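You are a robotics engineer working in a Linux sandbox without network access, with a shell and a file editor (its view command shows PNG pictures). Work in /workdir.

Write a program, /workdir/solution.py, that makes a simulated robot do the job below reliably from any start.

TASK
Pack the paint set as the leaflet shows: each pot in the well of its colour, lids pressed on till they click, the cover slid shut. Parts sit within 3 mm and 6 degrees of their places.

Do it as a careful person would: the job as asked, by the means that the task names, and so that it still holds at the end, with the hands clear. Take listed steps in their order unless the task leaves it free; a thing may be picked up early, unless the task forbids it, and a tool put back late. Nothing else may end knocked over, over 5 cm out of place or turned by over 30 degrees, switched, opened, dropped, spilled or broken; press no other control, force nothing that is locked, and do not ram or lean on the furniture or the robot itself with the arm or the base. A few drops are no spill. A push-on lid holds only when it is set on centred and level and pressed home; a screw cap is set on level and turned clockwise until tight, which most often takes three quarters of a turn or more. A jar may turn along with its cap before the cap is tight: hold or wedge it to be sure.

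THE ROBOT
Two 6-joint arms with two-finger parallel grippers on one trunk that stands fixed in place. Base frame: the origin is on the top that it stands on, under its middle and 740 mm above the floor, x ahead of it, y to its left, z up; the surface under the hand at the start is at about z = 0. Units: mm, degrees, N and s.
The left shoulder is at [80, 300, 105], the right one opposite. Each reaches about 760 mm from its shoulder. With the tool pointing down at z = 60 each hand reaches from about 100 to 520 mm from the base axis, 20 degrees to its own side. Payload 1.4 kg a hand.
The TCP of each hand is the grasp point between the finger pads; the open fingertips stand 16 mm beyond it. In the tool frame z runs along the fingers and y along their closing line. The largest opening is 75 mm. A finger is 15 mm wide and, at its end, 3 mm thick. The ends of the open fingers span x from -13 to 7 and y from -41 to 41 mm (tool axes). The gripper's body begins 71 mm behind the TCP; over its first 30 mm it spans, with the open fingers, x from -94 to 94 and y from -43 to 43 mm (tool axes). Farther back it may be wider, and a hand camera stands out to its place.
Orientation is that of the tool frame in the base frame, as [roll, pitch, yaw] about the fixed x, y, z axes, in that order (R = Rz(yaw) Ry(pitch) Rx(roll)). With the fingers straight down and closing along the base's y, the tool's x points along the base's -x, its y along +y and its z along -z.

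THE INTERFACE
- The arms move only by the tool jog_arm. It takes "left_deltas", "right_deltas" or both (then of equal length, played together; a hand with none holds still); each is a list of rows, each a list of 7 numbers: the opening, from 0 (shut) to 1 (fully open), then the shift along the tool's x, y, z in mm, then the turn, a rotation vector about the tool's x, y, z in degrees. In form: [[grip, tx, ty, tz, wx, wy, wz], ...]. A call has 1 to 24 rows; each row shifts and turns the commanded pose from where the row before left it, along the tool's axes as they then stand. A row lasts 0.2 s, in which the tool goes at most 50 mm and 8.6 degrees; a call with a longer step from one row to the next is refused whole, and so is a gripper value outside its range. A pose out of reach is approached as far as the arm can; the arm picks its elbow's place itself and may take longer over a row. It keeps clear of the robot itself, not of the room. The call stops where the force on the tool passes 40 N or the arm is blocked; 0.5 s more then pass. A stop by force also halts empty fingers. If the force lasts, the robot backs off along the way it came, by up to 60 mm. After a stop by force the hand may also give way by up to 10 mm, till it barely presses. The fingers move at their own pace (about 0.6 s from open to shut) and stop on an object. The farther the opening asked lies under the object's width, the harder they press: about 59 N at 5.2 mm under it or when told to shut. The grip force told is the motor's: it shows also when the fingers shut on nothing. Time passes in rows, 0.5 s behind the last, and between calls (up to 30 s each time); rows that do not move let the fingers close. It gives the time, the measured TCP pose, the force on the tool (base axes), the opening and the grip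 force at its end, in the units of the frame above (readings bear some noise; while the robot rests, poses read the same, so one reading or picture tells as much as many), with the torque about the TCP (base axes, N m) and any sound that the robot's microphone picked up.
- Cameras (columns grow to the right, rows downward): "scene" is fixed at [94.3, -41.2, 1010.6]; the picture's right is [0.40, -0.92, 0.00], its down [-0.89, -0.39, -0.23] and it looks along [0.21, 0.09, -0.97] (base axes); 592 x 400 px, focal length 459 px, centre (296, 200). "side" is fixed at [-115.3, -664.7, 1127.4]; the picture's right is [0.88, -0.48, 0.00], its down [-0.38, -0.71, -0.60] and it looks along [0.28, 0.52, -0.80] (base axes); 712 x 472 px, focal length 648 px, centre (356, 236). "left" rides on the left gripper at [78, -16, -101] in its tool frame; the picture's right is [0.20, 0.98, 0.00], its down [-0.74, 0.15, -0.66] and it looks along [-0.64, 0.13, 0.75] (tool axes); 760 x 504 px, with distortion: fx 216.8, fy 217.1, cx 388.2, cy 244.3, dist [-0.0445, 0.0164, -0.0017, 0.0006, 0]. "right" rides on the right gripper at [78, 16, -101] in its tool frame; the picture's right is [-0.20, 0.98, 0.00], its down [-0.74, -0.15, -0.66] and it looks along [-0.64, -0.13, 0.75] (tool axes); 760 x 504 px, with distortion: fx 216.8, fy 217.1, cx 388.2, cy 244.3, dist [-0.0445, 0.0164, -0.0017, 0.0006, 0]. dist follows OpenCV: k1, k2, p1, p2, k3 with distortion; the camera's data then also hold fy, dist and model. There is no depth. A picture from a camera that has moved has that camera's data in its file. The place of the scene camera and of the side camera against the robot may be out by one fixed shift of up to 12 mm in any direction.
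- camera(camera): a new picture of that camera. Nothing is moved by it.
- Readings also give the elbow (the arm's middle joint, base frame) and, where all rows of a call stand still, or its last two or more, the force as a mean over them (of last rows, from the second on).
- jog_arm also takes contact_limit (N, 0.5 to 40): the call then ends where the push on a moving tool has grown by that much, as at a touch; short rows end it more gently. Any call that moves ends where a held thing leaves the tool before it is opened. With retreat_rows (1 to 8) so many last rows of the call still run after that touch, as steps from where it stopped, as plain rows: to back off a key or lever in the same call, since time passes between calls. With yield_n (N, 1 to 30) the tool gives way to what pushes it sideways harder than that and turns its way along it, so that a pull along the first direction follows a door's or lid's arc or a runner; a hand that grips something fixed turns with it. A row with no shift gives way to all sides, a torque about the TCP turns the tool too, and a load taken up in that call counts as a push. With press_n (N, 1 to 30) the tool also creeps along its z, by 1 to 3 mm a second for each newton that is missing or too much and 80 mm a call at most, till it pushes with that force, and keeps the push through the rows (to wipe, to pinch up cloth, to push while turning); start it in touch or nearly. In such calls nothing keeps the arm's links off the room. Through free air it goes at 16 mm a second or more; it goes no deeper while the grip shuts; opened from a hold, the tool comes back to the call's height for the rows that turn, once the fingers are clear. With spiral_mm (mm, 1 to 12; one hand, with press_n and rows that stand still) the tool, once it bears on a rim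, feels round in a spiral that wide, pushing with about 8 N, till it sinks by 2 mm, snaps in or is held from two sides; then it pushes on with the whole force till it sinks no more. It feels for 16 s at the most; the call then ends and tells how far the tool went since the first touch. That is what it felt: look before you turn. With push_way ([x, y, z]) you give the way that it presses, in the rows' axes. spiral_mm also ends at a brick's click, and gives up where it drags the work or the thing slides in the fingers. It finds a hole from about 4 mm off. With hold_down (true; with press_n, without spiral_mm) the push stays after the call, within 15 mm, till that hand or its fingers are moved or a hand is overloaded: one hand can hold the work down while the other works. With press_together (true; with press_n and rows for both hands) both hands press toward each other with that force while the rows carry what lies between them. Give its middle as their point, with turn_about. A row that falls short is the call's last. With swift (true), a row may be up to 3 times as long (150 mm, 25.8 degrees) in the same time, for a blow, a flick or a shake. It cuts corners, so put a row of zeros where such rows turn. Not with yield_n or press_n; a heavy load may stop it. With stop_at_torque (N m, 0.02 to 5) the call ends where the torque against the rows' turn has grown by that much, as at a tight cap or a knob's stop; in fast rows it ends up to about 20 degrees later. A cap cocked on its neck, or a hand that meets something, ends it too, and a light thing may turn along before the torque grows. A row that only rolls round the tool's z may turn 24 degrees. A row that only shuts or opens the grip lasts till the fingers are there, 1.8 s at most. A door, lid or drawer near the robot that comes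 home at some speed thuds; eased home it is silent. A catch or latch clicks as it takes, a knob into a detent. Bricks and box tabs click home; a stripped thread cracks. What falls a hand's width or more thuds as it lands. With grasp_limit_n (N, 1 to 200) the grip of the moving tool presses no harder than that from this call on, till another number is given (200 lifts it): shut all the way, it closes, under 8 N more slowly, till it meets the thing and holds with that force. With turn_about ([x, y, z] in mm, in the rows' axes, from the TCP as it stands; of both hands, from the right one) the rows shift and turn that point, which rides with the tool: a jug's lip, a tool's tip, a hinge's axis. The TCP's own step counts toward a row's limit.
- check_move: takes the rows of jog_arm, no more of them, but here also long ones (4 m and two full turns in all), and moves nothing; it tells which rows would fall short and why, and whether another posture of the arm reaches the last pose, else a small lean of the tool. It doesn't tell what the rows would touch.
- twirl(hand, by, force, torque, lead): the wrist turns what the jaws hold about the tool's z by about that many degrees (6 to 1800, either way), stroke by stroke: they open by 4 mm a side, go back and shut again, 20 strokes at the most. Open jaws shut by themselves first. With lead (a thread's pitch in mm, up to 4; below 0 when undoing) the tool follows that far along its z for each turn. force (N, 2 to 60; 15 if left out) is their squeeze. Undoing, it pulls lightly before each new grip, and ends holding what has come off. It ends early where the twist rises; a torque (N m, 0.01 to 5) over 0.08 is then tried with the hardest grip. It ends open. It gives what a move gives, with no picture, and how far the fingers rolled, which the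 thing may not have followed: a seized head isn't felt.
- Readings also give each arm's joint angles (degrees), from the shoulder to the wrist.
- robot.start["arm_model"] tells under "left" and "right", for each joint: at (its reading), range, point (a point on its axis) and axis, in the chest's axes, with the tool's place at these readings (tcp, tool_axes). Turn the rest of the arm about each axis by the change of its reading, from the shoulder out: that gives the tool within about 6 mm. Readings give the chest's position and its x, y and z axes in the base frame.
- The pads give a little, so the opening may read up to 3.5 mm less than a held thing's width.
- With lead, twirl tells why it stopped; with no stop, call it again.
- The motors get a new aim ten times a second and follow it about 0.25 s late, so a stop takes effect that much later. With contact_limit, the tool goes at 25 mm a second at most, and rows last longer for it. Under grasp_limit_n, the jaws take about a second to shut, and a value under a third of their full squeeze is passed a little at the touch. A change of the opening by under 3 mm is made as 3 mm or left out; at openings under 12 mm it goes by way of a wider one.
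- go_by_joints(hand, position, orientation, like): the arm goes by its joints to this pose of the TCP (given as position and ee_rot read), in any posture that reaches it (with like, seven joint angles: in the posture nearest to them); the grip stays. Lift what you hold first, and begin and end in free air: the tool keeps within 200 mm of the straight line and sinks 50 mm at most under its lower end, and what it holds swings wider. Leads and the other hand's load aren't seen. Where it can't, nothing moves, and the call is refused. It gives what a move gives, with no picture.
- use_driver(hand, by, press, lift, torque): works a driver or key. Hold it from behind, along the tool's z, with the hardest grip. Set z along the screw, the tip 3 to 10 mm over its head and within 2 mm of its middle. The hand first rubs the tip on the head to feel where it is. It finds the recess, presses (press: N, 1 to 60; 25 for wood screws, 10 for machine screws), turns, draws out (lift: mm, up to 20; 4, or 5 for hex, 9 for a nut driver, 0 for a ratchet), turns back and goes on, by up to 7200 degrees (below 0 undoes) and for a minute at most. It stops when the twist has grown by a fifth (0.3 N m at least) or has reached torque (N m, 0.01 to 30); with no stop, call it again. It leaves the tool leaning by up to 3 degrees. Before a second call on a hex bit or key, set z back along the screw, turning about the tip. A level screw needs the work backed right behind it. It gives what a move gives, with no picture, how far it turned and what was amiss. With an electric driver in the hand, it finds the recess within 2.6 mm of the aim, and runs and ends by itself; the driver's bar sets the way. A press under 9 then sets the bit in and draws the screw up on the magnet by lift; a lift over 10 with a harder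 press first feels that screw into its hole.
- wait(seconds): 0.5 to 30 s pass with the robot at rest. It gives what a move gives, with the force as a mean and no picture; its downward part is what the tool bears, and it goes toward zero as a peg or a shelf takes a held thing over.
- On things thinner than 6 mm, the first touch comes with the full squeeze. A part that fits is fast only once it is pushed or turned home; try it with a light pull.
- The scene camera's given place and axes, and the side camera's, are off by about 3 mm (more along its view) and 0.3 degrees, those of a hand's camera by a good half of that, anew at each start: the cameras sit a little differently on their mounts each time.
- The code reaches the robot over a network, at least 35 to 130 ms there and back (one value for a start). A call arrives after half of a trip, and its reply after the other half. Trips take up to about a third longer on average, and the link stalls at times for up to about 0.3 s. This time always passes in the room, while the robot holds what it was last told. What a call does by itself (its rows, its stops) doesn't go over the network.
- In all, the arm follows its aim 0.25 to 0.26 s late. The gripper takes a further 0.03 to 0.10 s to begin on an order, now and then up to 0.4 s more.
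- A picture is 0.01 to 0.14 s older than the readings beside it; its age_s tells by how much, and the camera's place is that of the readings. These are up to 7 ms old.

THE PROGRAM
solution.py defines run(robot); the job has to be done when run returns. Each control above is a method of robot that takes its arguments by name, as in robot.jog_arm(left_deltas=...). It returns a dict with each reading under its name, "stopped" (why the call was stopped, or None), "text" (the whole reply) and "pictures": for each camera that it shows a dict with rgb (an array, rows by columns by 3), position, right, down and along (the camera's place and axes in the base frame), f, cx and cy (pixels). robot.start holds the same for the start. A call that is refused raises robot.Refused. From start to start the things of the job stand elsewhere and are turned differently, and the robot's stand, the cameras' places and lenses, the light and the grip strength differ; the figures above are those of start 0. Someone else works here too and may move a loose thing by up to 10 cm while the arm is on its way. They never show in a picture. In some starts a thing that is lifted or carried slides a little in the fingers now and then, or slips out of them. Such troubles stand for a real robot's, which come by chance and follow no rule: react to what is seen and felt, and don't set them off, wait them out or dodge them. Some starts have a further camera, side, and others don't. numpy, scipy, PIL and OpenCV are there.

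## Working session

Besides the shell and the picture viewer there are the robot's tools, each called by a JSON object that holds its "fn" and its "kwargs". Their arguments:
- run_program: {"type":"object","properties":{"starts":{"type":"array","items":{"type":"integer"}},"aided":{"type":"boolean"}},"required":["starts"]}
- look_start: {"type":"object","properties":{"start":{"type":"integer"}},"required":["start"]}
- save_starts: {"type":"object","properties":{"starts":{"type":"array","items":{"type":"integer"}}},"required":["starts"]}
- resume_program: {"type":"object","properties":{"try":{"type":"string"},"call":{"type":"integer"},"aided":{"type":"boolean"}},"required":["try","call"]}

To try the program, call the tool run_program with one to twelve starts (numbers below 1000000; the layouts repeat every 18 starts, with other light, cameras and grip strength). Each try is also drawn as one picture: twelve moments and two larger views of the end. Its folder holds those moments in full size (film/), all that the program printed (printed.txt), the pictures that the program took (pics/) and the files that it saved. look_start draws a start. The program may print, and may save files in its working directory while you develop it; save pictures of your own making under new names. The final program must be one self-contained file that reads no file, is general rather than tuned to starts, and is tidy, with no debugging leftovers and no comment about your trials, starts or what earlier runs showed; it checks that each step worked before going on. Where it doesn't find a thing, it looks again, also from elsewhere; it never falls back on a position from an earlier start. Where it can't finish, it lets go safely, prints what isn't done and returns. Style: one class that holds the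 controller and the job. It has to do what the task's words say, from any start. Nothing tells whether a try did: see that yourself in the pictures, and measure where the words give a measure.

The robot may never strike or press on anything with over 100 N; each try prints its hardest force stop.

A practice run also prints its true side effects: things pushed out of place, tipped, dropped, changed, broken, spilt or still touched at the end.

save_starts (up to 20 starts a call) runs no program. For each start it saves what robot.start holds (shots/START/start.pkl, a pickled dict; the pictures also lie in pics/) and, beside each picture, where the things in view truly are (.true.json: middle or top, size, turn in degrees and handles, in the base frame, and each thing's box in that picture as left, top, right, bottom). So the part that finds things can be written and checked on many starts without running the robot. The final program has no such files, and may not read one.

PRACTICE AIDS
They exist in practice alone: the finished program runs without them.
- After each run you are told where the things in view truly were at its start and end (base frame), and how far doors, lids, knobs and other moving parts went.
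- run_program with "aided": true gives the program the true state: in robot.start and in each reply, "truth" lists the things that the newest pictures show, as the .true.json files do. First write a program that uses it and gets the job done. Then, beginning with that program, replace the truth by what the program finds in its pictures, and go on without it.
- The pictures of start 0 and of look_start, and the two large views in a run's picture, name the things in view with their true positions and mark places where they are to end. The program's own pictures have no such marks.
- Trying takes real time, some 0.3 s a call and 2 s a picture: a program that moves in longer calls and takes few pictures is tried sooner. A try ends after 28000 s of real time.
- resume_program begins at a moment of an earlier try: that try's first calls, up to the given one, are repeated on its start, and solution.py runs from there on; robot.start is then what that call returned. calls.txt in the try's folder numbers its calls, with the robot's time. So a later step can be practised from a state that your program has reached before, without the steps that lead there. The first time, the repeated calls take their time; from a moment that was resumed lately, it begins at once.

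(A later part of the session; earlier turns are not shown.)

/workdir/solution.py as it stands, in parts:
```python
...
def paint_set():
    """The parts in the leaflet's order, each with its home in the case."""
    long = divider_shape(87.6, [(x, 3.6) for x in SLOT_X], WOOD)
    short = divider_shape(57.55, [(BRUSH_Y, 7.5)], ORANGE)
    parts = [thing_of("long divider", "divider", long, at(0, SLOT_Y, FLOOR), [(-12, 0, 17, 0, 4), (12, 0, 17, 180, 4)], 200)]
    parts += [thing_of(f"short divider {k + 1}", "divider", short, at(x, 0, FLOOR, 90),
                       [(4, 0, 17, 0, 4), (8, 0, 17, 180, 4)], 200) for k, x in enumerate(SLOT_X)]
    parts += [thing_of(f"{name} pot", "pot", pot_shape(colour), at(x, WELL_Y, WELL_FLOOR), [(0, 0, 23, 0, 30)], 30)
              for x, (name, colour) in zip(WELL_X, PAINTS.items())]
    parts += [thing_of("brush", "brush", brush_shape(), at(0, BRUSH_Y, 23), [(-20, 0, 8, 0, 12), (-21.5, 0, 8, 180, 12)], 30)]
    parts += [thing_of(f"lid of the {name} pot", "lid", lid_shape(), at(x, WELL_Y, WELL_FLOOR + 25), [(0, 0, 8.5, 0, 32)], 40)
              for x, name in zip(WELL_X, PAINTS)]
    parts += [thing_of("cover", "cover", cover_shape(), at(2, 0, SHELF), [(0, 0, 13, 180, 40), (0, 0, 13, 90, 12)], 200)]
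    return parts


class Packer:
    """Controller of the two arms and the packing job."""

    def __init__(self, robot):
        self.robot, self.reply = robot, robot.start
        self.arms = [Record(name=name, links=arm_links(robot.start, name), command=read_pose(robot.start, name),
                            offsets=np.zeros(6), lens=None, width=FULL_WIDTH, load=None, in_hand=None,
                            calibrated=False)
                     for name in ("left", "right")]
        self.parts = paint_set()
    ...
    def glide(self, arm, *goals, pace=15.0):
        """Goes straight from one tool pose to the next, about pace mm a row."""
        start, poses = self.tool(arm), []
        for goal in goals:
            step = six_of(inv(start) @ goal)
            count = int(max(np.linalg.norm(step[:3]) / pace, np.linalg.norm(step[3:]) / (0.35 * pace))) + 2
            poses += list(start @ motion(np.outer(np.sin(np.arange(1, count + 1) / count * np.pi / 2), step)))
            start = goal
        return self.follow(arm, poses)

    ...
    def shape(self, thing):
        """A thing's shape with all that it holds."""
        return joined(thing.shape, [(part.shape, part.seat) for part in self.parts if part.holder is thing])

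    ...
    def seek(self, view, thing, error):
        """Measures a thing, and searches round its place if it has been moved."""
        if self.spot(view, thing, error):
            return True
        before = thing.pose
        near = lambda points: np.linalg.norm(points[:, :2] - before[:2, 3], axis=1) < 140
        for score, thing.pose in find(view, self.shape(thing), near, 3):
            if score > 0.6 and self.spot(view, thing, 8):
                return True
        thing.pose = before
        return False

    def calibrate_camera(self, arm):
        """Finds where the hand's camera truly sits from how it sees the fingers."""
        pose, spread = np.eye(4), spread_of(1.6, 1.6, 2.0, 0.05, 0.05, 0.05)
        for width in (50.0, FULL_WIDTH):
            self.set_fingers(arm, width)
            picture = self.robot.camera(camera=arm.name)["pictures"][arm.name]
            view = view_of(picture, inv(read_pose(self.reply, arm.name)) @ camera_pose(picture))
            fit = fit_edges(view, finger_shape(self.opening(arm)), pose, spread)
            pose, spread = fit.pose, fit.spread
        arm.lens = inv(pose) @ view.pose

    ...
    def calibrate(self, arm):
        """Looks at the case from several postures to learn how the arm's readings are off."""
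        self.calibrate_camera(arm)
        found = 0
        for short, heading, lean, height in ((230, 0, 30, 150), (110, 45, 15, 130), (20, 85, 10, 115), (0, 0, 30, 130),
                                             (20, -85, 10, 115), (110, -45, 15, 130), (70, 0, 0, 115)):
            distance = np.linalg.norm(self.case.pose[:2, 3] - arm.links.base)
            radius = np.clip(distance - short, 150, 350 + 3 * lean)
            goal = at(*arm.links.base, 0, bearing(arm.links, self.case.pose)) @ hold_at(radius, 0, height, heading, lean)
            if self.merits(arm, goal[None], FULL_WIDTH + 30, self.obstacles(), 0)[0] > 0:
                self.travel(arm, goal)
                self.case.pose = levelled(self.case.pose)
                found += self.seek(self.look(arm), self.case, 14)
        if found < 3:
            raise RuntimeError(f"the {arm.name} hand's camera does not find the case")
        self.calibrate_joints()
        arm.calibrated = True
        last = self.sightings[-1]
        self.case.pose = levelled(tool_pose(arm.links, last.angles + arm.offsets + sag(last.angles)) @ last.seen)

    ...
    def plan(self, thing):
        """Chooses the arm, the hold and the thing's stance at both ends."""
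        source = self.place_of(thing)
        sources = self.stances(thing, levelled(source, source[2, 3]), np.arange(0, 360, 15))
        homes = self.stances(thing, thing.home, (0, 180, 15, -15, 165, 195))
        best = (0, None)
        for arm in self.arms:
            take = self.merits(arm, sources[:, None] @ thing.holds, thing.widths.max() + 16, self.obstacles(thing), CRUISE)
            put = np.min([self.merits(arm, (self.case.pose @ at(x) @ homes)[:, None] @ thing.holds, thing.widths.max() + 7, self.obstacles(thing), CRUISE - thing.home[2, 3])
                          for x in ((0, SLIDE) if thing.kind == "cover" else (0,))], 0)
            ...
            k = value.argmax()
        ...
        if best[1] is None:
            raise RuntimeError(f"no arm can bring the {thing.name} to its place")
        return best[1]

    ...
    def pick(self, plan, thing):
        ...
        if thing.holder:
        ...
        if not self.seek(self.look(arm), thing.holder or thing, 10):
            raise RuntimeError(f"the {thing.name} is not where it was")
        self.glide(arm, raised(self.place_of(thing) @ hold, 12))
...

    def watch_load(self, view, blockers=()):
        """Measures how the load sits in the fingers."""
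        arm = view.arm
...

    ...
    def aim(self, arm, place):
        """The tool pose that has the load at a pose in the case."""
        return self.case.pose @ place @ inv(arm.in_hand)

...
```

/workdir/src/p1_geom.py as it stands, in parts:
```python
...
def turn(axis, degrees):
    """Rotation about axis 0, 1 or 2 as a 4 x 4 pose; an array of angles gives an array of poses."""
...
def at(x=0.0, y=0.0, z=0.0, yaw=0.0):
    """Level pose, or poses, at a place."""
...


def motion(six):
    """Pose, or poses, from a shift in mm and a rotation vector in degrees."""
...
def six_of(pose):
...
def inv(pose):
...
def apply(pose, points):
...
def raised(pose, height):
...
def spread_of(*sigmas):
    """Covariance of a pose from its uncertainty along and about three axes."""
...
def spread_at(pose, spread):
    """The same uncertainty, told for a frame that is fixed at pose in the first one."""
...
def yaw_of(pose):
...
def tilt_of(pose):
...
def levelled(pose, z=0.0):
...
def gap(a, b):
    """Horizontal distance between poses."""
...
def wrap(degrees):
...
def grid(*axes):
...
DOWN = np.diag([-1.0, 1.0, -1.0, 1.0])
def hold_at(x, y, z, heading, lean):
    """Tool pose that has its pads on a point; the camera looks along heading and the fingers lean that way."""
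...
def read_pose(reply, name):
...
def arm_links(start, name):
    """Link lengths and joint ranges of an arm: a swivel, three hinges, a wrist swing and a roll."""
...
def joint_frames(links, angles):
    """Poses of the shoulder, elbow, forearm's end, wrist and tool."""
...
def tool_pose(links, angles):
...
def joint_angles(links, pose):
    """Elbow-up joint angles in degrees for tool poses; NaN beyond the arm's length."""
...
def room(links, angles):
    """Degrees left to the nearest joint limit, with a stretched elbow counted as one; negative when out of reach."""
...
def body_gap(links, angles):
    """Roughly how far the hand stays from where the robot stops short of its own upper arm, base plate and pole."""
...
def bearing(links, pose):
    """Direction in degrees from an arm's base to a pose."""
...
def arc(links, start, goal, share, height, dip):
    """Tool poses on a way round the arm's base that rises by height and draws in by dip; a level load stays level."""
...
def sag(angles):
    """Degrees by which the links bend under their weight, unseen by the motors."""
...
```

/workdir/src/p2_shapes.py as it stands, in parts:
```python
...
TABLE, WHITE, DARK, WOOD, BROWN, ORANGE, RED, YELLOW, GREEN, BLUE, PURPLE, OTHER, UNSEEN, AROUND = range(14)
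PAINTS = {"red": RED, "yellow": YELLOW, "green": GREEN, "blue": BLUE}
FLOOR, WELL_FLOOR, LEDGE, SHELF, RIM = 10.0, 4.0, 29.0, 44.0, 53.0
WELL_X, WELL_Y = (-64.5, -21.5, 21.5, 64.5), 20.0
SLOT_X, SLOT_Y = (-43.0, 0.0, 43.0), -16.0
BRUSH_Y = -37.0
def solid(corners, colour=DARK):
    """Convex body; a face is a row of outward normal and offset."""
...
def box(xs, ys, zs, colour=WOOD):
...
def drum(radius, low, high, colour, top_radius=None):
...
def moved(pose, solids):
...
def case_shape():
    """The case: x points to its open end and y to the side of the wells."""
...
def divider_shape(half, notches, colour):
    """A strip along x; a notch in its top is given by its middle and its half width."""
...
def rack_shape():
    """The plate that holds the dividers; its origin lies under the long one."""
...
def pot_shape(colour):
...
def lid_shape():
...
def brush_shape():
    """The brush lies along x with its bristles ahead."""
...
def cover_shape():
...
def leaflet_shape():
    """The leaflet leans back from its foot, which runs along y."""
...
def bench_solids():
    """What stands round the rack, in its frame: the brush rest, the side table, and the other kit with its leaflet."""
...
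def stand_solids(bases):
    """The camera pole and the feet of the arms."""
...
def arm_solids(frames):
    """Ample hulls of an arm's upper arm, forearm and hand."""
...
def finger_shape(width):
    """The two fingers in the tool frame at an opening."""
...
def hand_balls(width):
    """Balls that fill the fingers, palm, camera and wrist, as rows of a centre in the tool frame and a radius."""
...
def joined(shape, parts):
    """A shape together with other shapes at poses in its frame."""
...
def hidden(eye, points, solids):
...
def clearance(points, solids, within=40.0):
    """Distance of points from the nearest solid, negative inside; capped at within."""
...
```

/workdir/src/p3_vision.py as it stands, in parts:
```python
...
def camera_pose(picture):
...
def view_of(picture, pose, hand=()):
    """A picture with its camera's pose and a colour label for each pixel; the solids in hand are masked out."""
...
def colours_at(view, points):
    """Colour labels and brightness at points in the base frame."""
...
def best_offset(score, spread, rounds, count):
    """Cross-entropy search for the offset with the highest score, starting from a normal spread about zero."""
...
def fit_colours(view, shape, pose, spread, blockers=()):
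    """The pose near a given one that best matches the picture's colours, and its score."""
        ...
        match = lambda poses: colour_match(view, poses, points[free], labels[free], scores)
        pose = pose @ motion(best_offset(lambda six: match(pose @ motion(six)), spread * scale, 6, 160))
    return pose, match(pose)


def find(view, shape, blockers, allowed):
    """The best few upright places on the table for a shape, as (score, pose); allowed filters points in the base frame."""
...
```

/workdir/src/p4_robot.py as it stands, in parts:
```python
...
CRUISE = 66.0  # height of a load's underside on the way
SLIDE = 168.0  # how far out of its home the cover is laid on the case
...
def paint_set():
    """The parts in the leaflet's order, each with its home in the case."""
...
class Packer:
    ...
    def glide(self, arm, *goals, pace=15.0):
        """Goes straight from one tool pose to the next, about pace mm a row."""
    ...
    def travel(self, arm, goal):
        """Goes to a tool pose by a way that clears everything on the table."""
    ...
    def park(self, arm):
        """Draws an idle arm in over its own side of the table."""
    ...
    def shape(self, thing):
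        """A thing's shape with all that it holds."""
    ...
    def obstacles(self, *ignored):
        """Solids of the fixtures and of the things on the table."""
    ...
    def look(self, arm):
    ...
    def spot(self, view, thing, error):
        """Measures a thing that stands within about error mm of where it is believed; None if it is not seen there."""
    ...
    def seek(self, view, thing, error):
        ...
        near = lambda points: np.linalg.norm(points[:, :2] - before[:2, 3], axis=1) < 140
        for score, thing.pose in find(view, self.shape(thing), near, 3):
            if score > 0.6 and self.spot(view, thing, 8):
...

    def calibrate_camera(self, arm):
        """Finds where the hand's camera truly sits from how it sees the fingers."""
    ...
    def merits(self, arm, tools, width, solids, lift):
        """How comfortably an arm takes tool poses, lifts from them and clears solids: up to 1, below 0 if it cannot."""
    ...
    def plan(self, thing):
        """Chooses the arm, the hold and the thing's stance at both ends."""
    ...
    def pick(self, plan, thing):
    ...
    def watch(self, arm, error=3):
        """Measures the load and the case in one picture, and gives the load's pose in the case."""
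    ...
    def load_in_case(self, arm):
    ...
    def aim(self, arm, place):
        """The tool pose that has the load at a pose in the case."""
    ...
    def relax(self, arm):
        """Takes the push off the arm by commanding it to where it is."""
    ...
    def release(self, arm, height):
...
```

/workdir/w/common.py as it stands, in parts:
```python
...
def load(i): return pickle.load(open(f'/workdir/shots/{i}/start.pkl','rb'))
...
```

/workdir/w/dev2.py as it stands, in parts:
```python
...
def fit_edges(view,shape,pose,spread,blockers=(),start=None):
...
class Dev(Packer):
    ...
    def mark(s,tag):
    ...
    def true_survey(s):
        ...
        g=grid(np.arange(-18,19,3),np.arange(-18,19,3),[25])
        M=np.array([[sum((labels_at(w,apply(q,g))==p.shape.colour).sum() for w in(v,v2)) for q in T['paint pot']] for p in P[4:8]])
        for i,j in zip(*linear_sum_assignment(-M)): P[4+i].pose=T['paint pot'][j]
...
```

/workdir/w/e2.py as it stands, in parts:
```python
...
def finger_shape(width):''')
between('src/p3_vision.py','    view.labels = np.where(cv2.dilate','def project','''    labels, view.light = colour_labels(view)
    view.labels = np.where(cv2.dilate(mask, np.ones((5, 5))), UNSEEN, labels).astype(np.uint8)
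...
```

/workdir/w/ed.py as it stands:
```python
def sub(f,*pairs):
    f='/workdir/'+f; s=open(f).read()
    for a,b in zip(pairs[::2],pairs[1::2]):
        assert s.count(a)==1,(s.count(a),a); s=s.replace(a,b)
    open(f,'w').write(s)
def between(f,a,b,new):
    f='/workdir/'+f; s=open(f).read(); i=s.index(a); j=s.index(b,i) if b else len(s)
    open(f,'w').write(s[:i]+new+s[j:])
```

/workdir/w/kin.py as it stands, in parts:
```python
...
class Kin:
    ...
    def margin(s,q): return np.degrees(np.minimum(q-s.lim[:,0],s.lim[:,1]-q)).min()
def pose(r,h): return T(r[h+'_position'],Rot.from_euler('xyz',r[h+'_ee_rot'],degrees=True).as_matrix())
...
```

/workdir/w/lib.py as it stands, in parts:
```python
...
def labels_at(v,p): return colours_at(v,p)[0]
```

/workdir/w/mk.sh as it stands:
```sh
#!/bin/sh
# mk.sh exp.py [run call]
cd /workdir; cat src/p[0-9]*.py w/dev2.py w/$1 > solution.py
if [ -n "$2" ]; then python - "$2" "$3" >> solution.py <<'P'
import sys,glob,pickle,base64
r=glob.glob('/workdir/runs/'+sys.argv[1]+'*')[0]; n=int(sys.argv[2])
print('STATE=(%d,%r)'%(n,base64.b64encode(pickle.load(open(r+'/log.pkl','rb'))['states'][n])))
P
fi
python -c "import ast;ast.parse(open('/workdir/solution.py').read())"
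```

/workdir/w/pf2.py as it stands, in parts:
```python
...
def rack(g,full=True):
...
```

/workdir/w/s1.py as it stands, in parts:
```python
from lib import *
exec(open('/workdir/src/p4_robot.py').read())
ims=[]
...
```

```bash
cd /workdir/w; python - <<'E'
from ed import *
sub('src/p4_robot.py','for score, thing.pose in find(view, self.shape(thing), near, 3):','for score, thing.pose in find(view, self.shape(thing), view.load, near):')
sub('w/dev2.py','(labels_at(w,apply(q,g))==p.shape.colour)','(colours_at(w,apply(q,g))[0]==p.shape.colour)')
E
cat > exp17.py <<'E'
def main(s):
    for a,b in zip(s.parts,paint_set()):
        a.__dict__.update({k:v for k,v in b.__dict__.items() if k not in('pose','holder','seat')})
        if a.holder is s.case: a.seat[2,3]=a.home[2,3]
    for arm in s.arms:
        if not hasattr(arm,'lens'): s.calibrate_camera(arm); print(arm.lens[:3,3])
    s.fixtures=moved(at(5),[drum(50,0,70,OTHER),drum(32,0,900,OTHER)])
    for k,thing in enumerate(s.parts[9:]):
        if thing.holder is s.case: continue
        s.mark(thing.name)
        try: plan=s.plan(thing)
        except RuntimeError as e: print(e); continue
        arm=plan.arm; home=s.home=plan.home
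        print('==',thing.name,arm.name,'lean',tilt_of(plan.hold@DOWN).round(),'home yaw',yaw_of(home).round(),plan.width)
        for o in s.arms:
            if o is not arm: s.park(o)
        try: s.pick(plan,thing)
        except RuntimeError as e: print(e); continue
        z=home[2,3]; up=lambda h,x=0,t=0: raised(home,h-z)@at(x)@turn(1,t)
        F=lambda: (s.reply[arm.name+'_force'],six_of(inv(home)@s.load_in_case(arm)))
        if thing.kind=='lid':
            tilt=max((15,-15),key=lambda t:s.merits(arm,s.aim(arm,up(38,0,t))[None],32,s.obstacles(),20)[0]); g=np.sign(tilt)
            s.travel(arm,s.aim(arm,up(CRUISE))); s.watch(arm,6)
            for n in range(5):
                s.glide(arm,s.aim(arm,up(48,3.5*g,tilt))); s.watch(arm)
                s.glide(arm,*[s.aim(arm,up(h,x*g,t*tilt)) for x,h,t in((3.5,38.2,1),(-4,37.2,1),(-3,32,.6),(0,27,0))],pace=4); print('  tilt',tilt,'on',*F())
                if s.load_in_case(arm)[2,3]<z+3.5: break
                s.glide(arm,s.aim(arm,up(52)),pace=8)
            for d in(12,20,28,36):
                s.glide(arm,s.aim(arm,up(z-d)),pace=10); print('  press',d,*F(),s.reply.get('heard'))
                if s.reply.get('heard')=='snap': break
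            s.relax(arm); s.watch(arm)
            s.release(arm,CRUISE-z)
            v=s.look(arm); thing.holder,thing.seat=s.case,home; s.spot(v,s.case,4); thing.holder=None
            f=fit_edges(v,thing.shape,s.case.pose@home,spread_of(2,2,2,2,2,1),moved(s.case.pose,s.shape(s.case).solids)); print('  RESULT',f.count,round(f.share,2),six_of(inv(s.case.pose@home)@f.pose))
            thing.holder=s.case
        else:
            out=lambda x,h,dip=0: at(x+2,0,SHELF+h)@turn(1,-dip)@inv(at(2,0,SHELF))@home
            F=lambda: (s.reply[arm.name+'_force'],six_of(s.load_in_case(arm)@inv(home)@at(2,0,SHELF))-(2,0,SHELF,0,0,0))
            s.home=at(2,0,SHELF)@turn(2,yaw_of(home))
            s.travel(arm,s.aim(arm,out(SLIDE,22))); s.watch(arm,6)
            s.glide(arm,s.aim(arm,out(SLIDE,9,1))); s.watch(arm); s.mark('cover above')
            s.glide(arm,s.aim(arm,out(SLIDE,0,1)),pace=4); print('  read',*F()); s.watch(arm); print('  seen',*F())
            for x,h,dip in((145,.4,.5),(110,.4,0),(60,.4,0),(20,.4,0),(0,.4,0),(-8,.4,0)):
                b=s.case.pose; s.glide(arm,s.aim(arm,out(x,h,dip)),pace=6); print('  read',x,*F()); s.watch(arm,8); print('  seen',*F(),'case',six_of(inv(b)@s.case.pose))
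            s.release(arm,40)
    s.mark('end')
E
./mk.sh exp17.py 013_start0 222
```

```text
(no output)
```

{"fn": "resume_program", "kwargs": {"try": "013_start0", "call": 222, "aided": true}}

```text
start 0: the program ran to its end; ended at 524 s after 131 calls; force stops 0; side effects: none; picture: runs/022_start0/film.png
truly, at the start (base frame, mm): paint case middle [318.0, 82.0, 26.0], turned -85.0 degrees; long divider middle [300.0, 312.0, 14.0], turned 0.0 degrees; short divider middle [300.0, 277.0, 14.0], turned 0.0 degrees; short divider middle [300.0, 242.0, 14.0], turned 0.0 degrees; short divider middle [300.0, 207.0, 14.0], turned 0.0 degrees; paint pot middle [446.0, -49.0, 16.0], turned 110.0 degrees; paint pot middle [462.0, 154.0, 16.0], turned 57.0 degrees; paint pot middle [353.0, -139.0, 16.0], turned 165.0 degrees; paint pot middle [113.0, 81.0, 16.0], turned 134.0 degrees; chunky brush middle [263.0, -71.0, 6.0], turned 15.0 degrees; sliding cover middle [267.0, -298.0, 10.0], turned -83.0 degrees; pot lid middle [448.0, 254.0, 6.0], turned 48.0 degrees; pot lid middle [59.0, -71.0, 6.0], turned -174.0 degrees; pot lid middle [225.0, -152.0, 6.0], turned 53.0 degrees; pot lid middle [128.0, 14.0, 6.0], turned 124.0 degrees; umbrella piece middle [363.0, -506.0, 141.0], turned -70.0 degrees
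truly, at the end (base frame, mm): paint case middle [324.0, 81.0, 26.0], turned -85.0 degrees; long divider middle [308.0, 79.0, 21.0], turned -85.0 degrees; short divider middle [320.0, 123.0, 21.0], turned 5.0 degrees; short divider middle [324.0, 81.0, 21.0], turned 5.0 degrees; short divider middle [328.0, 38.0, 21.0], turned 5.0 degrees; paint pot middle [339.0, 147.0, 20.0], turned 169.0 degrees; paint pot middle [342.0, 105.0, 20.0], turned -13.0 degrees; paint pot middle [346.0, 61.0, 20.0], turned -132.0 degrees; paint pot middle [350.0, 18.0, 20.0], turned 132.0 degrees; chunky brush middle [287.0, 78.0, 29.0], turned -85.0 degrees; sliding cover middle [267.0, -298.0, 10.0], turned -83.0 degrees; pot lid middle [339.0, 147.0, 35.0], turned -26.0 degrees; pot lid middle [342.0, 105.0, 35.0], turned 170.0 degrees; pot lid middle [353.0, 57.0, 37.0], turned 43.0 degrees; pot lid middle [350.0, 18.0, 35.0], turned 110.0 degrees; large raindrop piece middle [247.0, -505.0, 141.0], turned -105.0 degrees
  2.8  7.2  1.  -1.  -0. ] None
  press 20 [1.3, -0.2, 18.7] [ 2.8  2.6  6.6  1.1 -1.4  0.5] None
  press 28 [-0.2, 0.9, 21.4] [ 3.1  2.5  6.   1.4 -1.8  0.5] None
  press 36 [-2.7, 1.8, 24.4] [ 3.   2.6  5.8  1.6 -2.5  0.5] None
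  312 watch [ 4.6  3.6  8.1  1.4 -1.8  0.4] | load 42 0.98 [ 0.9  0.5 -0.1 -0.1  0.6  0. ] slid 5 [-0.3  0.4  0.7 -0.1  1.7  0. ]
  RESULT 73 0.59 [-0.5  2.2  3.  -0.3 -2.1 -0. ]
# mark 316 lid of the blue pot
== lid of the blue pot left lean 12.0 home yaw 0.0 32
  318 spot lid of the blue pot OK 72 0.97 [ 1.5 -7.   3.6 -0.2 -1.7 -0. ] z 3.6
  320 spot lid of the blue pot OK 73 1.0 [-1.1 -1.2  0.7  0.3  0.6  0. ] z 4.3
  324 load 43 0.74 [-0.2  0.4 -0.1  0.1  0.1  0. ] slid -0 [-4.7 -0.1  4.2 -0.1  6.4 -0. ] w 31.4
  326 watch [-0.3  2.6 38.1  0.6 -0.1 -0. ] | load 43 0.88 [-0.4  0.4  0.   0.   0.1  0. ] slid 2 [-0.9  0.3  0.5  0.1  0.7  0. ]
  328 watch [ -3.8   3.2  16.7   0.1 -14.7  -0.4] | load 43 0.95 [-0.2  0.5 -0.2  0.1  0.3  0. ] slid 1 [-0.8  0.4  0.3  0.   0.8  0. ]
  tilt -15 on [-6.9, 7.5, 1.6] [-0.5  1.4  6.9  0.4 -0.1  0.1]
  332 watch [ -3.7   2.4  16.8  -0.  -14.7  -0.3] | load 43 0.98 [-0.1  0.6 -0.3 -0.   0.2  0. ] slid 1 [-0.5  0.5  0.  -0.   0.7  0. ]
  tilt -15 on [-3.0, 4.7, 3.3] [ 0.7  0.6  6.6  0.3 -0.7  0.2]
  336 watch [ -4.8   2.6  18.    0.4 -15.   -0.1] | load 43 0.98 [-0.2  0.5 -0.3  0.1  0.2  0. ] slid 1 [-0.7  0.4  0.1  0.1  0.8  0. ]
  tilt -15 on [-3.7, 3.5, 0.4] [ 2.   0.3  1.3 -0.1 -0.6  0.2]
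  press 12 [1.0, -0.9, 9.7] [ 2.   0.1  0.3  0.1 -0.5  0.1] None
  press 20 [0.4, -1.1, 12.2] [ 1.3  0.9 -0.1  0.5 -1.   0.1] None
  !! 340 jog_arm None snap []
  press 28 [1.5, -1.9, 17.4] [ 1.7 -0.  -1.5  0.6 -1.1  0.3] snap
  342 watch [-0.3  0.3  1.2  0.2 -1.4  0.5] | load 42 0.83 [-0.5  0.3  0.4 -0.1 -0.  -0. ] slid 4 [-1.5  0.2  1.3 -0.1  0.5 -0. ]
  RESULT 73 0.96 [ 0.3  0.4  0.3  1.2 -0.7 -0. ]
# mark 346 cover
== cover right lean 24.0 home yaw 0.0 12
  349 spot cover OK 272 0.96 [  1.7 -11.9  -2.1  -0.8  -0.8   0.2] z -2.1
  !! 350 jog_arm None None ["right hand out of reach, approached as far as the arm can: row 2 (row 2: the arm would meet the robot's body; short by 5.0 mm and 0.0 degrees)"]
  351 spot cover OK 294 0.94 [ 0.8 -0.4  0.2  0.1  0.  -0.2] z -1.9
  !! 352 jog_arm None None ["right hand out of reach, approached as far as the arm can: row 1 (row 1: the arm would meet the robot's body; short by 13.0 mm and 1.0 degrees)"]
the fingers missed the cover
# mark 353 end
real 263.7458393573761
```

```bash
cd /workdir; cut -c1-170 runs/022_start0/printed.txt | head -90
```

```text
[  78.5  -15.4 -100.6]
[  80.    15.1 -103.1]
# mark 230 lid of the red pot
== lid of the red pot left lean 12.0 home yaw 0.0 32
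  232 spot lid of the red pot OK 73 0.87 [-7.6 -2.7 -2.6  0.   1.   0. ] z -2.6
  234 spot lid of the red pot OK 73 0.92 [ 0.1 -2.8 -0.6  0.5 -0.6  0. ] z -3.1
  238 load 43 1.0 [1.  0.4 1.6 0.1 0.  0. ] slid 5 [0.7 0.3 1.9 0.1 0.3 0. ] w 31.3
  240 watch [ 1.8  4.  38.2  0.4 -0.4 -0.1] | load 43 0.88 [ 0.4  0.4  2.2  0.2 -0.1  0. ] slid 9 [-0.5  0.2  3.2  0.1  0.2  0. ]
  242 watch [ 4.4  2.1 16.6  0.2 14.7 -0. ] | load 43 1.0 [ 0.4  0.3  2.4  0.1 -0.2  0. ] slid 8 [-0.2  0.2  2.9 -0.  -0.   0. ]
  tilt 15 on [1.8, -1.3, 3.2] [-1.7  1.2  1.7  0.1  0.3  0.2]
  press 12 [2.3, -0.6, 14.6] [-0.5  0.6  0.4  0.2  0.2  0.3] None
  !! 245 jog_arm None snap []
  press 20 [0.7, -0.6, 17.4] [-0.5  0.3 -0.7  0.4 -0.1  0.2] snap
  247 watch [-0.3  0.1  0.7  0.5 -0.   0. ] | load 16 1.0 [ 1.2  0.   1.8  0.1 -0.1  0. ] slid 8 [-0.  -0.1  2.5  0.  -1.9  0. ]
  RESULT 58 0.93 [ 1.   0.5 -0.3  1.6  1.6 -0. ]
# mark 251 lid of the yellow pot
== lid of the yellow pot right lean 30.0 home yaw 180.0 32
  254 spot lid of the yellow pot OK 74 0.94 [ 1.9  6.6  2.8 -0.2 -1.2  0. ] z 2.8
  256 spot lid of the yellow pot OK 73 0.74 [-0.3  0.8  0.4 -0.1 -0.4  0. ] z 3.2
  260 load 40 0.97 [-0.7  0.1  0.6  0.1 -0.   0. ] slid 2 [-1.9  0.3  1.2  0.2  0.3  0. ] w 31.1
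  262 watch [-1.4  0.4 40.6 -0.1 -1.   0. ] | load 41 0.83 [-1.1 -0.1  1.  -0.  -0.2 -0. ] slid 4 [-3.1  0.   2.  -0.1  0.  -0. ]
  264 watch [ 1.   0.5 19.6  0.4 14.6 -0.6] | load 42 0.93 [-0.9 -0.1  0.7 -0.   0.1 -0. ] slid 1 [-2.6  0.1  1.5 -0.   0.7 -0. ]
  tilt 15 on [3.5, 4.6, 3.5] [-1.  -0.3  2.1  0.2 -0.2 -0.4]
  press 12 [2.2, 1.9, 9.4] [ 0.4  1.2  0.4 -0.1 -0.4 -0.1] None
  press 20 [1.4, 0.1, 10.4] [-0.1  0.8 -0.1 -0.1 -1.  -0. ] None
  press 28 [-0.1, -3.0, 12.5] [ 0.2  1.2 -0.6 -0.5 -1.5 -0.1] None
  !! 269 jog_arm None snap []
  press 36 [0.5, -2.7, 15.7] [ 0.1  1.5 -2.1 -0.6 -1.9 -0.3] snap
  271 watch [ 0.8 -0.1  0.6 -0.8 -1.9 -0.2] | load 40 0.77 [-0.  -0.1  0.3  0.1  0.2  0. ] slid -2 [-2.8  0.   1.6  0.2  1.2  0. ]
  RESULT 73 0.83 [-1.5 -0.   1.8  0.  -0.3 -0. ]
# mark 275 lid of the green pot
== lid of the green pot left lean 18.0 home yaw 0.0 32
  278 spot lid of the green pot OK 73 0.99 [-0.5 -9.3  1.9 -0.3 -0.7 -0. ] z 1.9
  280 spot lid of the green pot OK 73 1.0 [-0.8 -1.4  0.2 -0.1  0.1  0. ] z 2.1
  284 load 41 0.68 [ 0.2  0.2  0.1  0.2 -0.   0. ] slid 1 [ 0.8  0.4 -0.3  0.1 -0.7  0. ] w 31.2
  286 watch [-2.3 -2.1 36.1  0.5 -0.1 -0.2] | load 41 0.8 [-0.2  0.4  0.4  0.2 -0.   0. ] slid -2 [-1.4 -0.   1.4  0.1  0.1  0. ]
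  288 watch [ 2.4  3.3 18.8 -0.2 14.5  0.3] | load 41 0.93 [-0.5  0.2  0.8  0.1 -0.2  0. ] slid 1 [-0.8  0.2  1.1  0.1 -0.3  0. ]
  tilt 15 on [2.7, -2.1, 5.4] [ 2.   3.7  8.2  0.7 -0.7 -0.1]
  292 watch [ 4.5  2.8 18.3  0.4 14.6 -0.1] | load 41 0.93 [-0.5  0.3  0.8  0.2 -0.2  0. ] slid 0 [-0.8  0.3  1.   0.1 -0.3  0. ]
  tilt 15 on [1.5, -2.2, 4.5] [ 1.2  2.1  8.1  0.8 -0.9 -0.2]
  296 watch [ 4.4  3.4 19.6  0.2 14.8  0.2] | load 40 0.93 [-0.6  0.3  0.9  0.1 -0.2  0. ] slid 2 [-0.9  0.2  1.1  0.1 -0.2  0. ]
  tilt 15 on [1.5, -1.6, 5.3] [ 1.3  2.4  8.1  0.5 -1.  -0.2]
  300 watch [ 3.3  2.5 18.5  0.2 15.   0.1] | load 41 0.93 [-0.6  0.3  0.9  0.1 -0.2  0. ] slid 2 [-0.9  0.2  1.1  0.  -0.2  0. ]
  tilt 15 on [0.4, -0.9, 5.0] [-0.8  1.7  7.9  0.5 -0.2 -0.1]
  304 watch [ 4.3  1.9 19.4  0.3 14.8  0.1] | load 41 0.93 [-0.7  0.1  1.   0.1 -0.3  0. ] slid 2 [-0.9  0.1  1.1  0.1 -0.5  0. ]
  tilt 15 on [3.1, -3.1, 5.9] [ 0.7  2.2  8.3  0.5 -1.1 -0.2]
  press 12 [1.8, -0.1, 14.8] [ 1.9  2.8  7.2  1.  -1.  -0. ] None
  press 20 [1.3, -0.2, 18.7] [ 2.8  2.6  6.6  1.1 -1.4  0.5] None
  press 28 [-0.2, 0.9, 21.4] [ 3.1  2.5  6.   1.4 -1.8  0.5] None
  press 36 [-2.7, 1.8, 24.4] [ 3.   2.6  5.8  1.6 -2.5  0.5] None
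  312 watch [ 4.6  3.6  8.1  1.4 -1.8  0.4] | load 42 0.98 [ 0.9  0.5 -0.1 -0.1  0.6  0. ] slid 5 [-0.3  0.4  0.7 -0.1  1.7  0. ]
  RESULT 73 0.59 [-0.5  2.2  3.  -0.3 -2.1 -0. ]
# mark 316 lid of the blue pot
== lid of the blue pot left lean 12.0 home yaw 0.0 32
  318 spot lid of the blue pot OK 72 0.97 [ 1.5 -7.   3.6 -0.2 -1.7 -0. ] z 3.6
  320 spot lid of the blue pot OK 73 1.0 [-1.1 -1.2  0.7  0.3  0.6  0. ] z 4.3
  324 load 43 0.74 [-0.2  0.4 -0.1  0.1  0.1  0. ] slid -0 [-4.7 -0.1  4.2 -0.1  6.4 -0. ] w 31.4
  326 watch [-0.3  2.6 38.1  0.6 -0.1 -0. ] | load 43 0.88 [-0.4  0.4  0.   0.   0.1  0. ] slid 2 [-0.9  0.3  0.5  0.1  0.7  0. ]
  328 watch [ -3.8   3.2  16.7   0.1 -14.7  -0.4] | load 43 0.95 [-0.2  0.5 -0.2  0.1  0.3  0. ] slid 1 [-0.8  0.4  0.3  0.   0.8  0. ]
  tilt -15 on [-6.9, 7.5, 1.6] [-0.5  1.4  6.9  0.4 -0.1  0.1]
  332 watch [ -3.7   2.4  16.8  -0.  -14.7  -0.3] | load 43 0.98 [-0.1  0.6 -0.3 -0.   0.2  0. ] slid 1 [-0.5  0.5  0.  -0.   0.7  0. ]
  tilt -15 on [-3.0, 4.7, 3.3] [ 0.7  0.6  6.6  0.3 -0.7  0.2]
  336 watch [ -4.8   2.6  18.    0.4 -15.   -0.1] | load 43 0.98 [-0.2  0.5 -0.3  0.1  0.2  0. ] slid 1 [-0.7  0.4  0.1  0.1  0.8  0. ]
  tilt -15 on [-3.7, 3.5, 0.4] [ 2.   0.3  1.3 -0.1 -0.6  0.2]
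  press 12 [1.0, -0.9, 9.7] [ 2.   0.1  0.3  0.1 -0.5  0.1] None
  press 20 [0.4, -1.1, 12.2] [ 1.3  0.9 -0.1  0.5 -1.   0.1] None
  !! 340 jog_arm None snap []
  press 28 [1.5, -1.9, 17.4] [ 1.7 -0.  -1.5  0.6 -1.1  0.3] snap
  342 watch [-0.3  0.3  1.2  0.2 -1.4  0.5] | load 42 0.83 [-0.5  0.3  0.4 -0.1 -0.  -0. ] slid 4 [-1.5  0.2  1.3 -0.1  0.5 -0. ]
  RESULT 73 0.96 [ 0.3  0.4  0.3  1.2 -0.7 -0. ]
# mark 346 cover
== cover right lean 24.0 home yaw 0.0 12
  349 spot cover OK 272 0.96 [  1.7 -11.9  -2.1  -0.8  -0.8   0.2] z -2.1
  !! 350 jog_arm None None ["right hand out of reach, approached as far as the arm can: row 2 (row 2: the arm would meet the robot's body; short by 5.0 mm and 0.0 degrees
  351 spot cover OK 294 0.94 [ 0.8 -0.4  0.2  0.1  0.  -0.2] z -1.9
  !! 352 jog_arm None None ["right hand out of reach, approached as far as the arm can: row 1 (row 1: the arm would meet the robot's body; short by 13.0 mm and 1.0 degree
the fingers missed the cover
# mark 353 end
real 263.7458393573761
```

```bash
cd /workdir/w; grep -n -B1 -A2 "go_by_joints" exp*.py | cut -c1-260 | head -20; python - <<'E'
import pickle,sys
from lib import *
L=pickle.load(open('/workdir/runs/022_start0/log.pkl','rb'))
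for m in L['moves']:
    if m['n'] in (245,352): print(m['r']['text'][:1200]); print(m['r'].keys())
E
cat > cov.py <<'E'
from lib import *
st=load(0); links=[arm_links(st,h) for h in('left','right')]; eye=np.array(st['pictures']['scene']['position'])
g=grid(np.arange(0,560,10),np.arange(-800,330,10),[10])
keep=np.min([np.linalg.norm(g[:,:2]-l.base,axis=1) for l in links],0)>75; g=g[keep]
H={}
for r,z in((190,200),(260,220)):
  for sw in(-45,0,60,90,130):
    B=[]
    for l in links:
        p=at(*l.base,0,sw*np.sign(l.base[1]))@hold_at(r,0,z,0,20); a=joint_angles(l,p); B+=arm_solids(joint_frames(l,a))
    H[r,sw]=hidden(eye,g,B); print(r,sw,H[r,sw].mean().round(3),room(l,a).round(),body_gap(l,a).round())
import itertools
for a,b in sorted(itertools.combinations(H,2),key=lambda k:(H[k[0]]&H[k[1]]).mean())[:14]: h=H[a]&H[b]; print(a,b,h.mean().round(4),g[h].min(0)[:2] if h.any() else '',g[h].max(0)[:2] if h.any() else '')
E
python cov.py
```

```text
exp14.py-11-    c=arm.command
exp14.py:12:    s.reply=s.robot.go_by_joints(hand='left',position=c[:3,3].tolist(),orientation=Rotation.from_matrix(c[:3,:3]).as_euler('xyz',degrees=True).tolist())
exp14.py-13-    print('resync',six_of(inv(c)@read_pose(s.reply,'left')),s.reply['text'][-200:],s.opening(arm))
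exp14.py-14-    for k,tilt in((0,10),(1,-10),(2,10),(3,0)):
clock: 359.6
left_position: [340.6, 141.6, 46.7]
left_ee_rot: [178.5, 13.4, 92.1]
left_force: [0.7, -0.6, 17.4]
left_wrist_torque: [0.12, 0.22, 0.01]
left_grip_width: 31.3
left_gripper_force: 34.8
left_joint angles: [30.5, 10.5, 0.0, 110.1, 50.8, 79.5, -56.5]
left_elbow: [119.0, 265.0, 365.2]
right_position: [233.5, -300.9, 163.7]
right_ee_rot: [-179.6, 27.0, -179.2]
right_force: [-0.5, -1.5, 0.2]
right_wrist_torque: [0.05, -0.04, 0.06]
right_grip_width: 74.6
right_gripper_force: 0.0
right_joint angles: [-0.1, -36.2, 0.0, 121.5, 67.7, 90.0, -0.8]
right_elbow: [-75.8, -299.8, 318.1]
left joints allow a turn about the tool's z of: [60.0, -180.0]
chest position: [0.0, 0.1, 105.1]
chest axes: [[1.0, 0.0, 0.0002], [0.0, 1.0, 0.0001], [-0.0002, -0.0001, 1.0]]
heard: snap
dict_keys(['stopped', 'text', 'clock', 'left_position', 'left_ee_rot', 'left_force', 'left_wrist_torque', 'left_grip_width', 'left_gripper_force', 'left_joint angles', 'left_elbow', 'right_position', 'right_ee_rot', 'right_force', 'right_wrist_torque', 'right_grip_width', 'right_gripper_force', 'right_joint angles', 'right_elbow', "left joints allow a turn about the tool's z of", 'chest position', 'chest axes', 'heard'])
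clock: 522.9
left_position: [234.1, 301.9, 161.5]
left_ee_rot: [179.4, 26.5, 177.8]
left_force: [1.4, -0.6, 2.5]
left_wrist_torque: [0.0, -0.08, -0.05]
left_grip_width: 39.4
left_gripper_force: 0.0
left_joint angles: [-0.5, -35.7, 0.0, 121.7, 67.5, 89.4, -2.4]
left_elbow: [-73.9, 299.0, 319.7]
right_position: [265.9, -300.6, 65.1]
right_ee_rot: [-179.1, 25.6, -171.2]
right_force: [2.5, 0.7, 1.7]
right_wrist_torque: [0.03, 0.06, -0.04]
right_grip_width: 34.1
right_gripper_force: 0.0
right_joint angles: [-1.0, -28.8, 0.0, 140.6, 42.8, 86.7, -8.8]
right_elbow: [-47.0, -298.0, 336.0]
right hand out of reach, approached as far as the arm can: row 1 (row 1: the arm would meet the robot's body; short by 13.0 mm and 1.0 degrees)
right joints allow a turn about the tool's z of: [140.0, -120.0]
chest position: [0.0, 0.1, 105.1]
chest axes: [[1.0, 0.0, 0.0], [0.0, 1.0, 0.0], [0.0, 0.0, 1.0]]
dict_keys(['stopped', 'text', 'clock', 'left_position', 'left_ee_rot', 'left_force', 'left_wrist_torque', 'left_grip_width', 'left_gripper_force', 'left_joint angles', 'left_elbow', 'right_position', 'right_ee_rot', 'right_force', 'right_wrist_torque', 'right_grip_width', 'right_gripper_force', 'right_joint angles', 'right_elbow', 'right hand out of reach, approached as far as the arm can', "right joints allow a turn about the tool's z of", 'chest position', 'chest axes'])
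190 -45 0.218 8.0 54.0
190 0 0.198 8.0 54.0
190 60 0.167 8.0 54.0
190 90 0.103 8.0 54.0
190 130 0.085 8.0 54.0
260 -45 0.313 8.0 74.0
260 0 0.258 8.0 74.0
260 60 0.168 8.0 74.0
260 90 0.095 8.0 74.0
260 130 0.057 8.0 74.0
(260, -45) (260, 90) 0.0401 [   0. -590.] [ 110. -350.]
(260, 0) (260, 90) 0.0418 [   0. -590.] [ 130. -350.]
(190, -45) (260, 90) 0.0423 [   0. -610.] [ 110. -350.]
(190, 90) (260, -45) 0.0426 [   0. -590.] [ 130. -220.]
(190, 0) (260, 90) 0.0442 [   0. -600.] [ 130. -350.]
(190, 90) (260, 0) 0.0454 [   0. -590.] [ 130. -350.]
(190, -45) (190, 90) 0.0456 [   0. -610.] [ 130. -220.]
(260, 90) (260, 130) 0.0472 [   0. -680.] [ 110. -350.]
(260, 0) (260, 130) 0.0476 [   0. -570.] [ 170. -350.]
(190, 0) (190, 90) 0.0479 [   0. -600.] [ 130. -350.]
(190, 90) (260, 130) 0.0484 [   0. -680.] [ 130. -350.]
(190, 0) (260, 130) 0.0489 [   0. -580.] [ 170. -350.]
(260, -45) (260, 130) 0.049 [   0. -590.] [ 170. -350.]
(260, -45) (260, 60) 0.0492 [   0. -590.] [ 150. -340.]
```

```bash
cd /workdir; cp src/p4_robot.py w/p4_old.py; cat > src/p4_robot.py <<'E'


# ---------------------------------------------------------------- the things of the job

FRICTION = np.array([0.25, 0.8, 0.65, 0.5, 0.45, 0.5])  # degrees by which each joint trails its command
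USUAL_OFFSETS, OFFSET_SPREAD = np.array([0, -0.9, 0.7, 0, 0, 0]), np.array([1.0, 0.4, 0.5, 3.0, 1.0, 3.0])
FULL_WIDTH = 75.0
CRUISE = 66.0  # height of a load's underside on its way
SLIDE = 168.0  # how far out of its home the cover is laid on the case
PALM = box((-62, 12), (-62, 62), (-95, -55), DARK)
LEANS = (-32, -24, -16, -8, 0, 6, 12, 18, 24, 30, 38)
SURE = {"rack": 0.8, "case": 0.8, "cover": 0.85, "brush": 0.86, "pot": 0.72, "lid": 0.89, "divider": 0.8}


def thing_of(name, kind, shape, grips, squeeze, ways=()):
    """A grip is a point, a heading and a width. A way is a row of poses in the case that ends at the thing's home."""
    holds = np.array([hold_at(*grip[:4], lean) for grip in grips for lean in LEANS])
    return Record(name=name, kind=kind, shape=shape, holds=holds, widths=np.repeat([g[4] for g in grips], len(LEANS)),
                  liking=np.tile(1 - np.abs(np.array(LEANS) - 8) / 120, len(grips)), squeeze=squeeze,
                  ways=np.array(ways), pose=None, holder=None, seat=None)


def divider_of(name, shape, x, y, yaws, grips, twist):
    """A divider passes the lips of the case askew and is turned straight below them."""
    ways = [at(x, y, [CRUISE, 37, 37, FLOOR], yaw + side * twist * np.array([1, 1, 0, 0]))
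            for yaw in yaws for side in (1, -1)]
    return thing_of(name, "divider", shape, grips, 200, ways)


def paint_set():
    """The parts in the leaflet's order."""
    long = divider_shape(87.6, [(x, 3.6) for x in SLOT_X], WOOD)
    short = divider_shape(57.55, [(BRUSH_Y, 7.5)], ORANGE)
    yaws = (0, 180, 15, -15, 165, 195)
    parts = [divider_of("long divider", long, 0, SLOT_Y, (0, 180), [(-12, 0, 17, 0, 4), (12, 0, 17, 180, 4)], 14)]
    parts += [divider_of(f"short divider {k + 1}", short, x, 0, (90,), [(4, 0, 17, 0, 4), (8, 0, 17, 180, 4)], 20)
              for k, x in enumerate(SLOT_X)]
    parts += [thing_of(f"{name} pot", "pot", pot_shape(colour), [(0, 0, 23, 0, 30)], 30,
                       [at(x, WELL_Y, [CRUISE, 16, WELL_FLOOR], yaw) for yaw in yaws])
              for x, (name, colour) in zip(WELL_X, PAINTS.items())]
    parts += [thing_of("brush", "brush", brush_shape(), [(-20, 0, 8, 0, 12), (-21.5, 0, 8, 180, 12)], 30,
                       [at(0, BRUSH_Y, [CRUISE, 36, 23])])]
    parts += [thing_of(f"lid of the {name} pot", "lid", lid_shape(), [(0, 0, 8.5, 0, 32)], 40,
                       [at(x, WELL_Y, [CRUISE, 38, WELL_FLOOR + 25], yaw) @ turn(1, [0, tilt, 0])
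                        for yaw in yaws for tilt in (15, -15)])
              for x, name in zip(WELL_X, PAINTS)]
    parts += [thing_of("cover", "cover", cover_shape(), [(0, 0, 13, 180, 40), (0, 0, 13, 90, 12), (0, 0, 13, -90, 12)], 200,
                       [at([2 + SLIDE, 2 + SLIDE, 2], 0, [CRUISE, SHELF, SHELF])])]
    return parts


def stances(thing, pose):
    """The poses of a thing that look the same as the given one."""
    return pose @ turn(2, np.arange(0, 360, thing.shape.period or 15))


def hover(tool, height):
    """Tool poses drawn back from a grip: a little straight up, and then along the fingers."""
    return raised(tool, 12) @ at(z=(height - 12) / tool[..., 2, 2])


# ---------------------------------------------------------------- the job

class Packer:
    """Controller of the two arms and the packing job."""

    def __init__(self, robot):
        self.robot, self.reply, self.clicked = robot, robot.start, False
        self.arms = [Record(name=name, links=arm_links(robot.start, name), command=read_pose(robot.start, name),
                            lens=inv(read_pose(robot.start, name)) @ camera_pose(robot.start["pictures"][name]),
                            offsets=USUAL_OFFSETS, trim=np.zeros(3), width=FULL_WIDTH, load=None, calibrated=False)
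                     for name in ("left", "right")]
        self.working = None
        self.parts = paint_set()
        walls = [(0, side * 61.5, 41, heading, 7) for side in (-1, 1) for heading in (0, 180)]
        self.case = thing_of("case", "case", case_shape(), walls + [(-91.5, 0, 41, h, 7) for h in (-90, 90)], 200)
        self.rack = thing_of("rack", "rack", rack_shape(), [], 0)
        for k, divider in enumerate(self.parts[:4]):
            divider.holder, divider.seat = self.rack, at(0, -35 * k, 3)
        self.stand, self.bench = stand_solids([arm.links.base for arm in self.arms]), []
        self.scene_shift, self.sightings, self.failures = np.eye(4), [], []

    # ------------------------------------------------------------ moving

    def read_angles(self, arm):
        return joint_angles(arm.links, read_pose(self.reply, arm.name))

    def angles(self, arm):
        read = self.read_angles(arm)
        return read + arm.offsets + sag(read)

    def tool(self, arm):
        return tool_pose(arm.links, self.angles(arm))

    def opening(self, arm):
        return self.reply[arm.name + "_grip_width"]

    def jog(self, arm, steps, **options):
        rows = [[arm.width / FULL_WIDTH, *map(float, step)] for step in steps]
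        self.reply = self.robot.jog_arm(**{arm.name + "_deltas": rows}, **options)
        self.clicked |= any(word in str(self.reply.get("heard")) for word in ("snap", "click"))

    def set_fingers(self, arm, width, **options):
        arm.width = width
        self.jog(arm, [np.zeros(6)], **options)

    def settle(self, arm):
        """Gives an arm in free air its own place as an absolute command, from which later steps count."""
        arm.command, arm.trim = read_pose(self.reply, arm.name), np.zeros(3)
        self.reply = self.robot.go_by_joints(
            hand=arm.name, position=arm.command[:3, 3].tolist(), like=self.reply[arm.name + "_joint angles"],
            orientation=Rotation.from_matrix(arm.command[:3, :3]).as_euler("xyz", degrees=True).tolist())

    def drive(self, arm, path):
        """Commands a row of joint angles."""
        path, steps = np.asarray(path) - arm.offsets, []
        for pose in tool_pose(arm.links, path - sag(path)):
            step = six_of(inv(arm.command) @ pose)
            count = int(max(np.linalg.norm(step[:3]) / 48, np.linalg.norm(step[3:]) / 8.3)) + 1
            marks = motion(np.outer(np.arange(count + 1) / count, step))
            steps += list(six_of(inv(marks[:-1]) @ marks[1:]))
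            arm.command = pose
        for first in range(0, len(steps), 24):
            self.jog(arm, steps[first:first + 24])
            if self.reply["stopped"] or "out of reach" in self.reply["text"]:
                arm.command = read_pose(self.reply, arm.name)
                raise RuntimeError(f"the {arm.name} arm stopped short ({self.reply['stopped'] or 'out of reach'})")

    def follow(self, arm, poses, touching=False):
        """Takes the tool through poses, leading each joint by its friction; misses in free air trim later moves."""
        path = joint_angles(arm.links, at(*arm.trim) @ np.asarray(poses))
        if not (room(arm.links, path - arm.offsets) > -2).all():
            raise RuntimeError(f"a place is out of the {arm.name} arm's reach")
        steps = np.diff(np.vstack([self.angles(arm), path]), axis=0)
        self.drive(arm, path + FRICTION * np.clip(steps / 0.02, -1, 1))
        miss = (poses[-1] - self.tool(arm))[:3, 3]
        if not touching:
            if np.linalg.norm(miss) > 18:
                raise RuntimeError(f"something holds the {arm.name} arm back")
            arm.trim = np.clip(arm.trim + 0.4 * np.clip(miss, -4, 4), -5, 5)

    def glide(self, arm, *goals, pace=15.0, touching=False):
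        """Goes straight from one tool pose to the next, about pace mm a row."""
        start, poses = self.tool(arm), []
        for goal in goals:
            step = six_of(inv(start) @ goal)
            count = int(max(np.linalg.norm(step[:3]) / pace, np.linalg.norm(step[3:]) / (0.35 * pace))) + 2
            poses += list(start @ motion(np.outer(np.sin(np.arange(1, count + 1) / count * np.pi / 2), step)))
            start = goal
        self.follow(arm, poses, touching)

    def route(self, arm, goal):
        """Tool poses on a way to a goal that clears everything on the table."""
        start, solids = self.tool(arm), self.obstacles()
        balls = hand_balls(self.opening(arm) if arm.load else arm.width)
        if arm.load:
            points = apply(arm.in_hand, arm.load.shape.edges[::6, :3])
            balls = np.vstack([balls, np.column_stack([points, np.full(len(points), 2.0)])])
        best = (-6, None)
        for height, dip in ((0, 0), (15, 0), (0, 50), (25, 50), (0, 120), (25, 120), (50, 0), (50, 200), (0, 300), (90, 300)):
            poses = arc(arm.links, start, goal, np.linspace(0, 1, 41), height, dip)
            angles = joint_angles(arm.links, poses) - arm.offsets
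            margins = [(clearance(apply(poses, balls[:, :3]), solids, 60) - balls[:, 3]).min(1),
                       np.nan_to_num(body_gap(arm.links, angles)), 3 * room(arm.links, angles)]
            value = min(margin.min() - min(12, margin[0] - 1, margin[-1] - 1) for margin in margins)
            best = max(best, (value, poses), key=lambda entry: entry[0])
            if value >= 0:
                break
        if best[1] is None:
            raise RuntimeError(f"the {arm.name} arm finds no free way")
        return best[1]

    def travel(self, arm, goal):
        poses = self.route(arm, goal)
        steps = six_of(inv(poses[:-1]) @ poses[1:])
        length, angle = np.linalg.norm(steps.reshape(-1, 2, 3), axis=2).sum(0)
        count = int(max(length / 26, angle / 5.2)) + 2
        marks = (1 - np.cos(np.arange(1, count + 1) / count * np.pi)) / 2 * len(steps)
        whole = np.minimum(marks.astype(int), len(steps) - 1)
        self.follow(arm, poses[whole] @ motion(steps[whole] * (marks - whole)[:, None]))

    def park(self, arm, outward=90):
        """Draws an arm in and up, and then swings it to its own side."""
        for swivel in (bearing(arm.links, self.tool(arm)), outward * np.sign(arm.links.base[1])):
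            goal = at(*arm.links.base, 0, swivel) @ hold_at(200, 0, 195, 0, 24)
            if np.linalg.norm((goal - self.tool(arm))[:3, 3]) > 25:
                self.travel(arm, goal)

    def engage(self, arm):
        """Makes an arm the one that works."""
        if self.working not in (None, arm):
            self.park(self.working)
        self.working = arm
        if not arm.calibrated:
            self.calibrate(arm)

    # ------------------------------------------------------------ what stands where

    def place_of(self, thing):
        if thing.holder:
            return None if thing.holder.pose is None else thing.holder.pose @ thing.seat
        return thing.pose

    def shape(self, thing):
        """A thing's shape with all that it holds."""
        return joined(thing.shape, [(part.shape, part.seat) for part in self.parts if part.holder is thing])

    def standing(self, *ignored):
        """The things that are known to stand on the table or in one another."""
        ignored += tuple(arm.load for arm in self.arms if arm.load)
        return [t for t in [self.case, self.rack] + self.parts if self.place_of(t) is not None
                and not any(other is t or other is t.holder for other in ignored)]

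    def obstacles(self, *ignored):
        things = [solid for t in self.standing(*ignored) for solid in moved(self.place_of(t), t.shape.solids)]
        return self.stand + self.bench + things

    def taken_room(self, *ignored):
        """Blocks within which no further thing can stand."""
        blocks = [moved(t.pose, [box(*zip(t.shape.low - 3, t.shape.high + (3, 3, 0)))])[0]
                  for t in self.standing(*ignored) if not t.holder]
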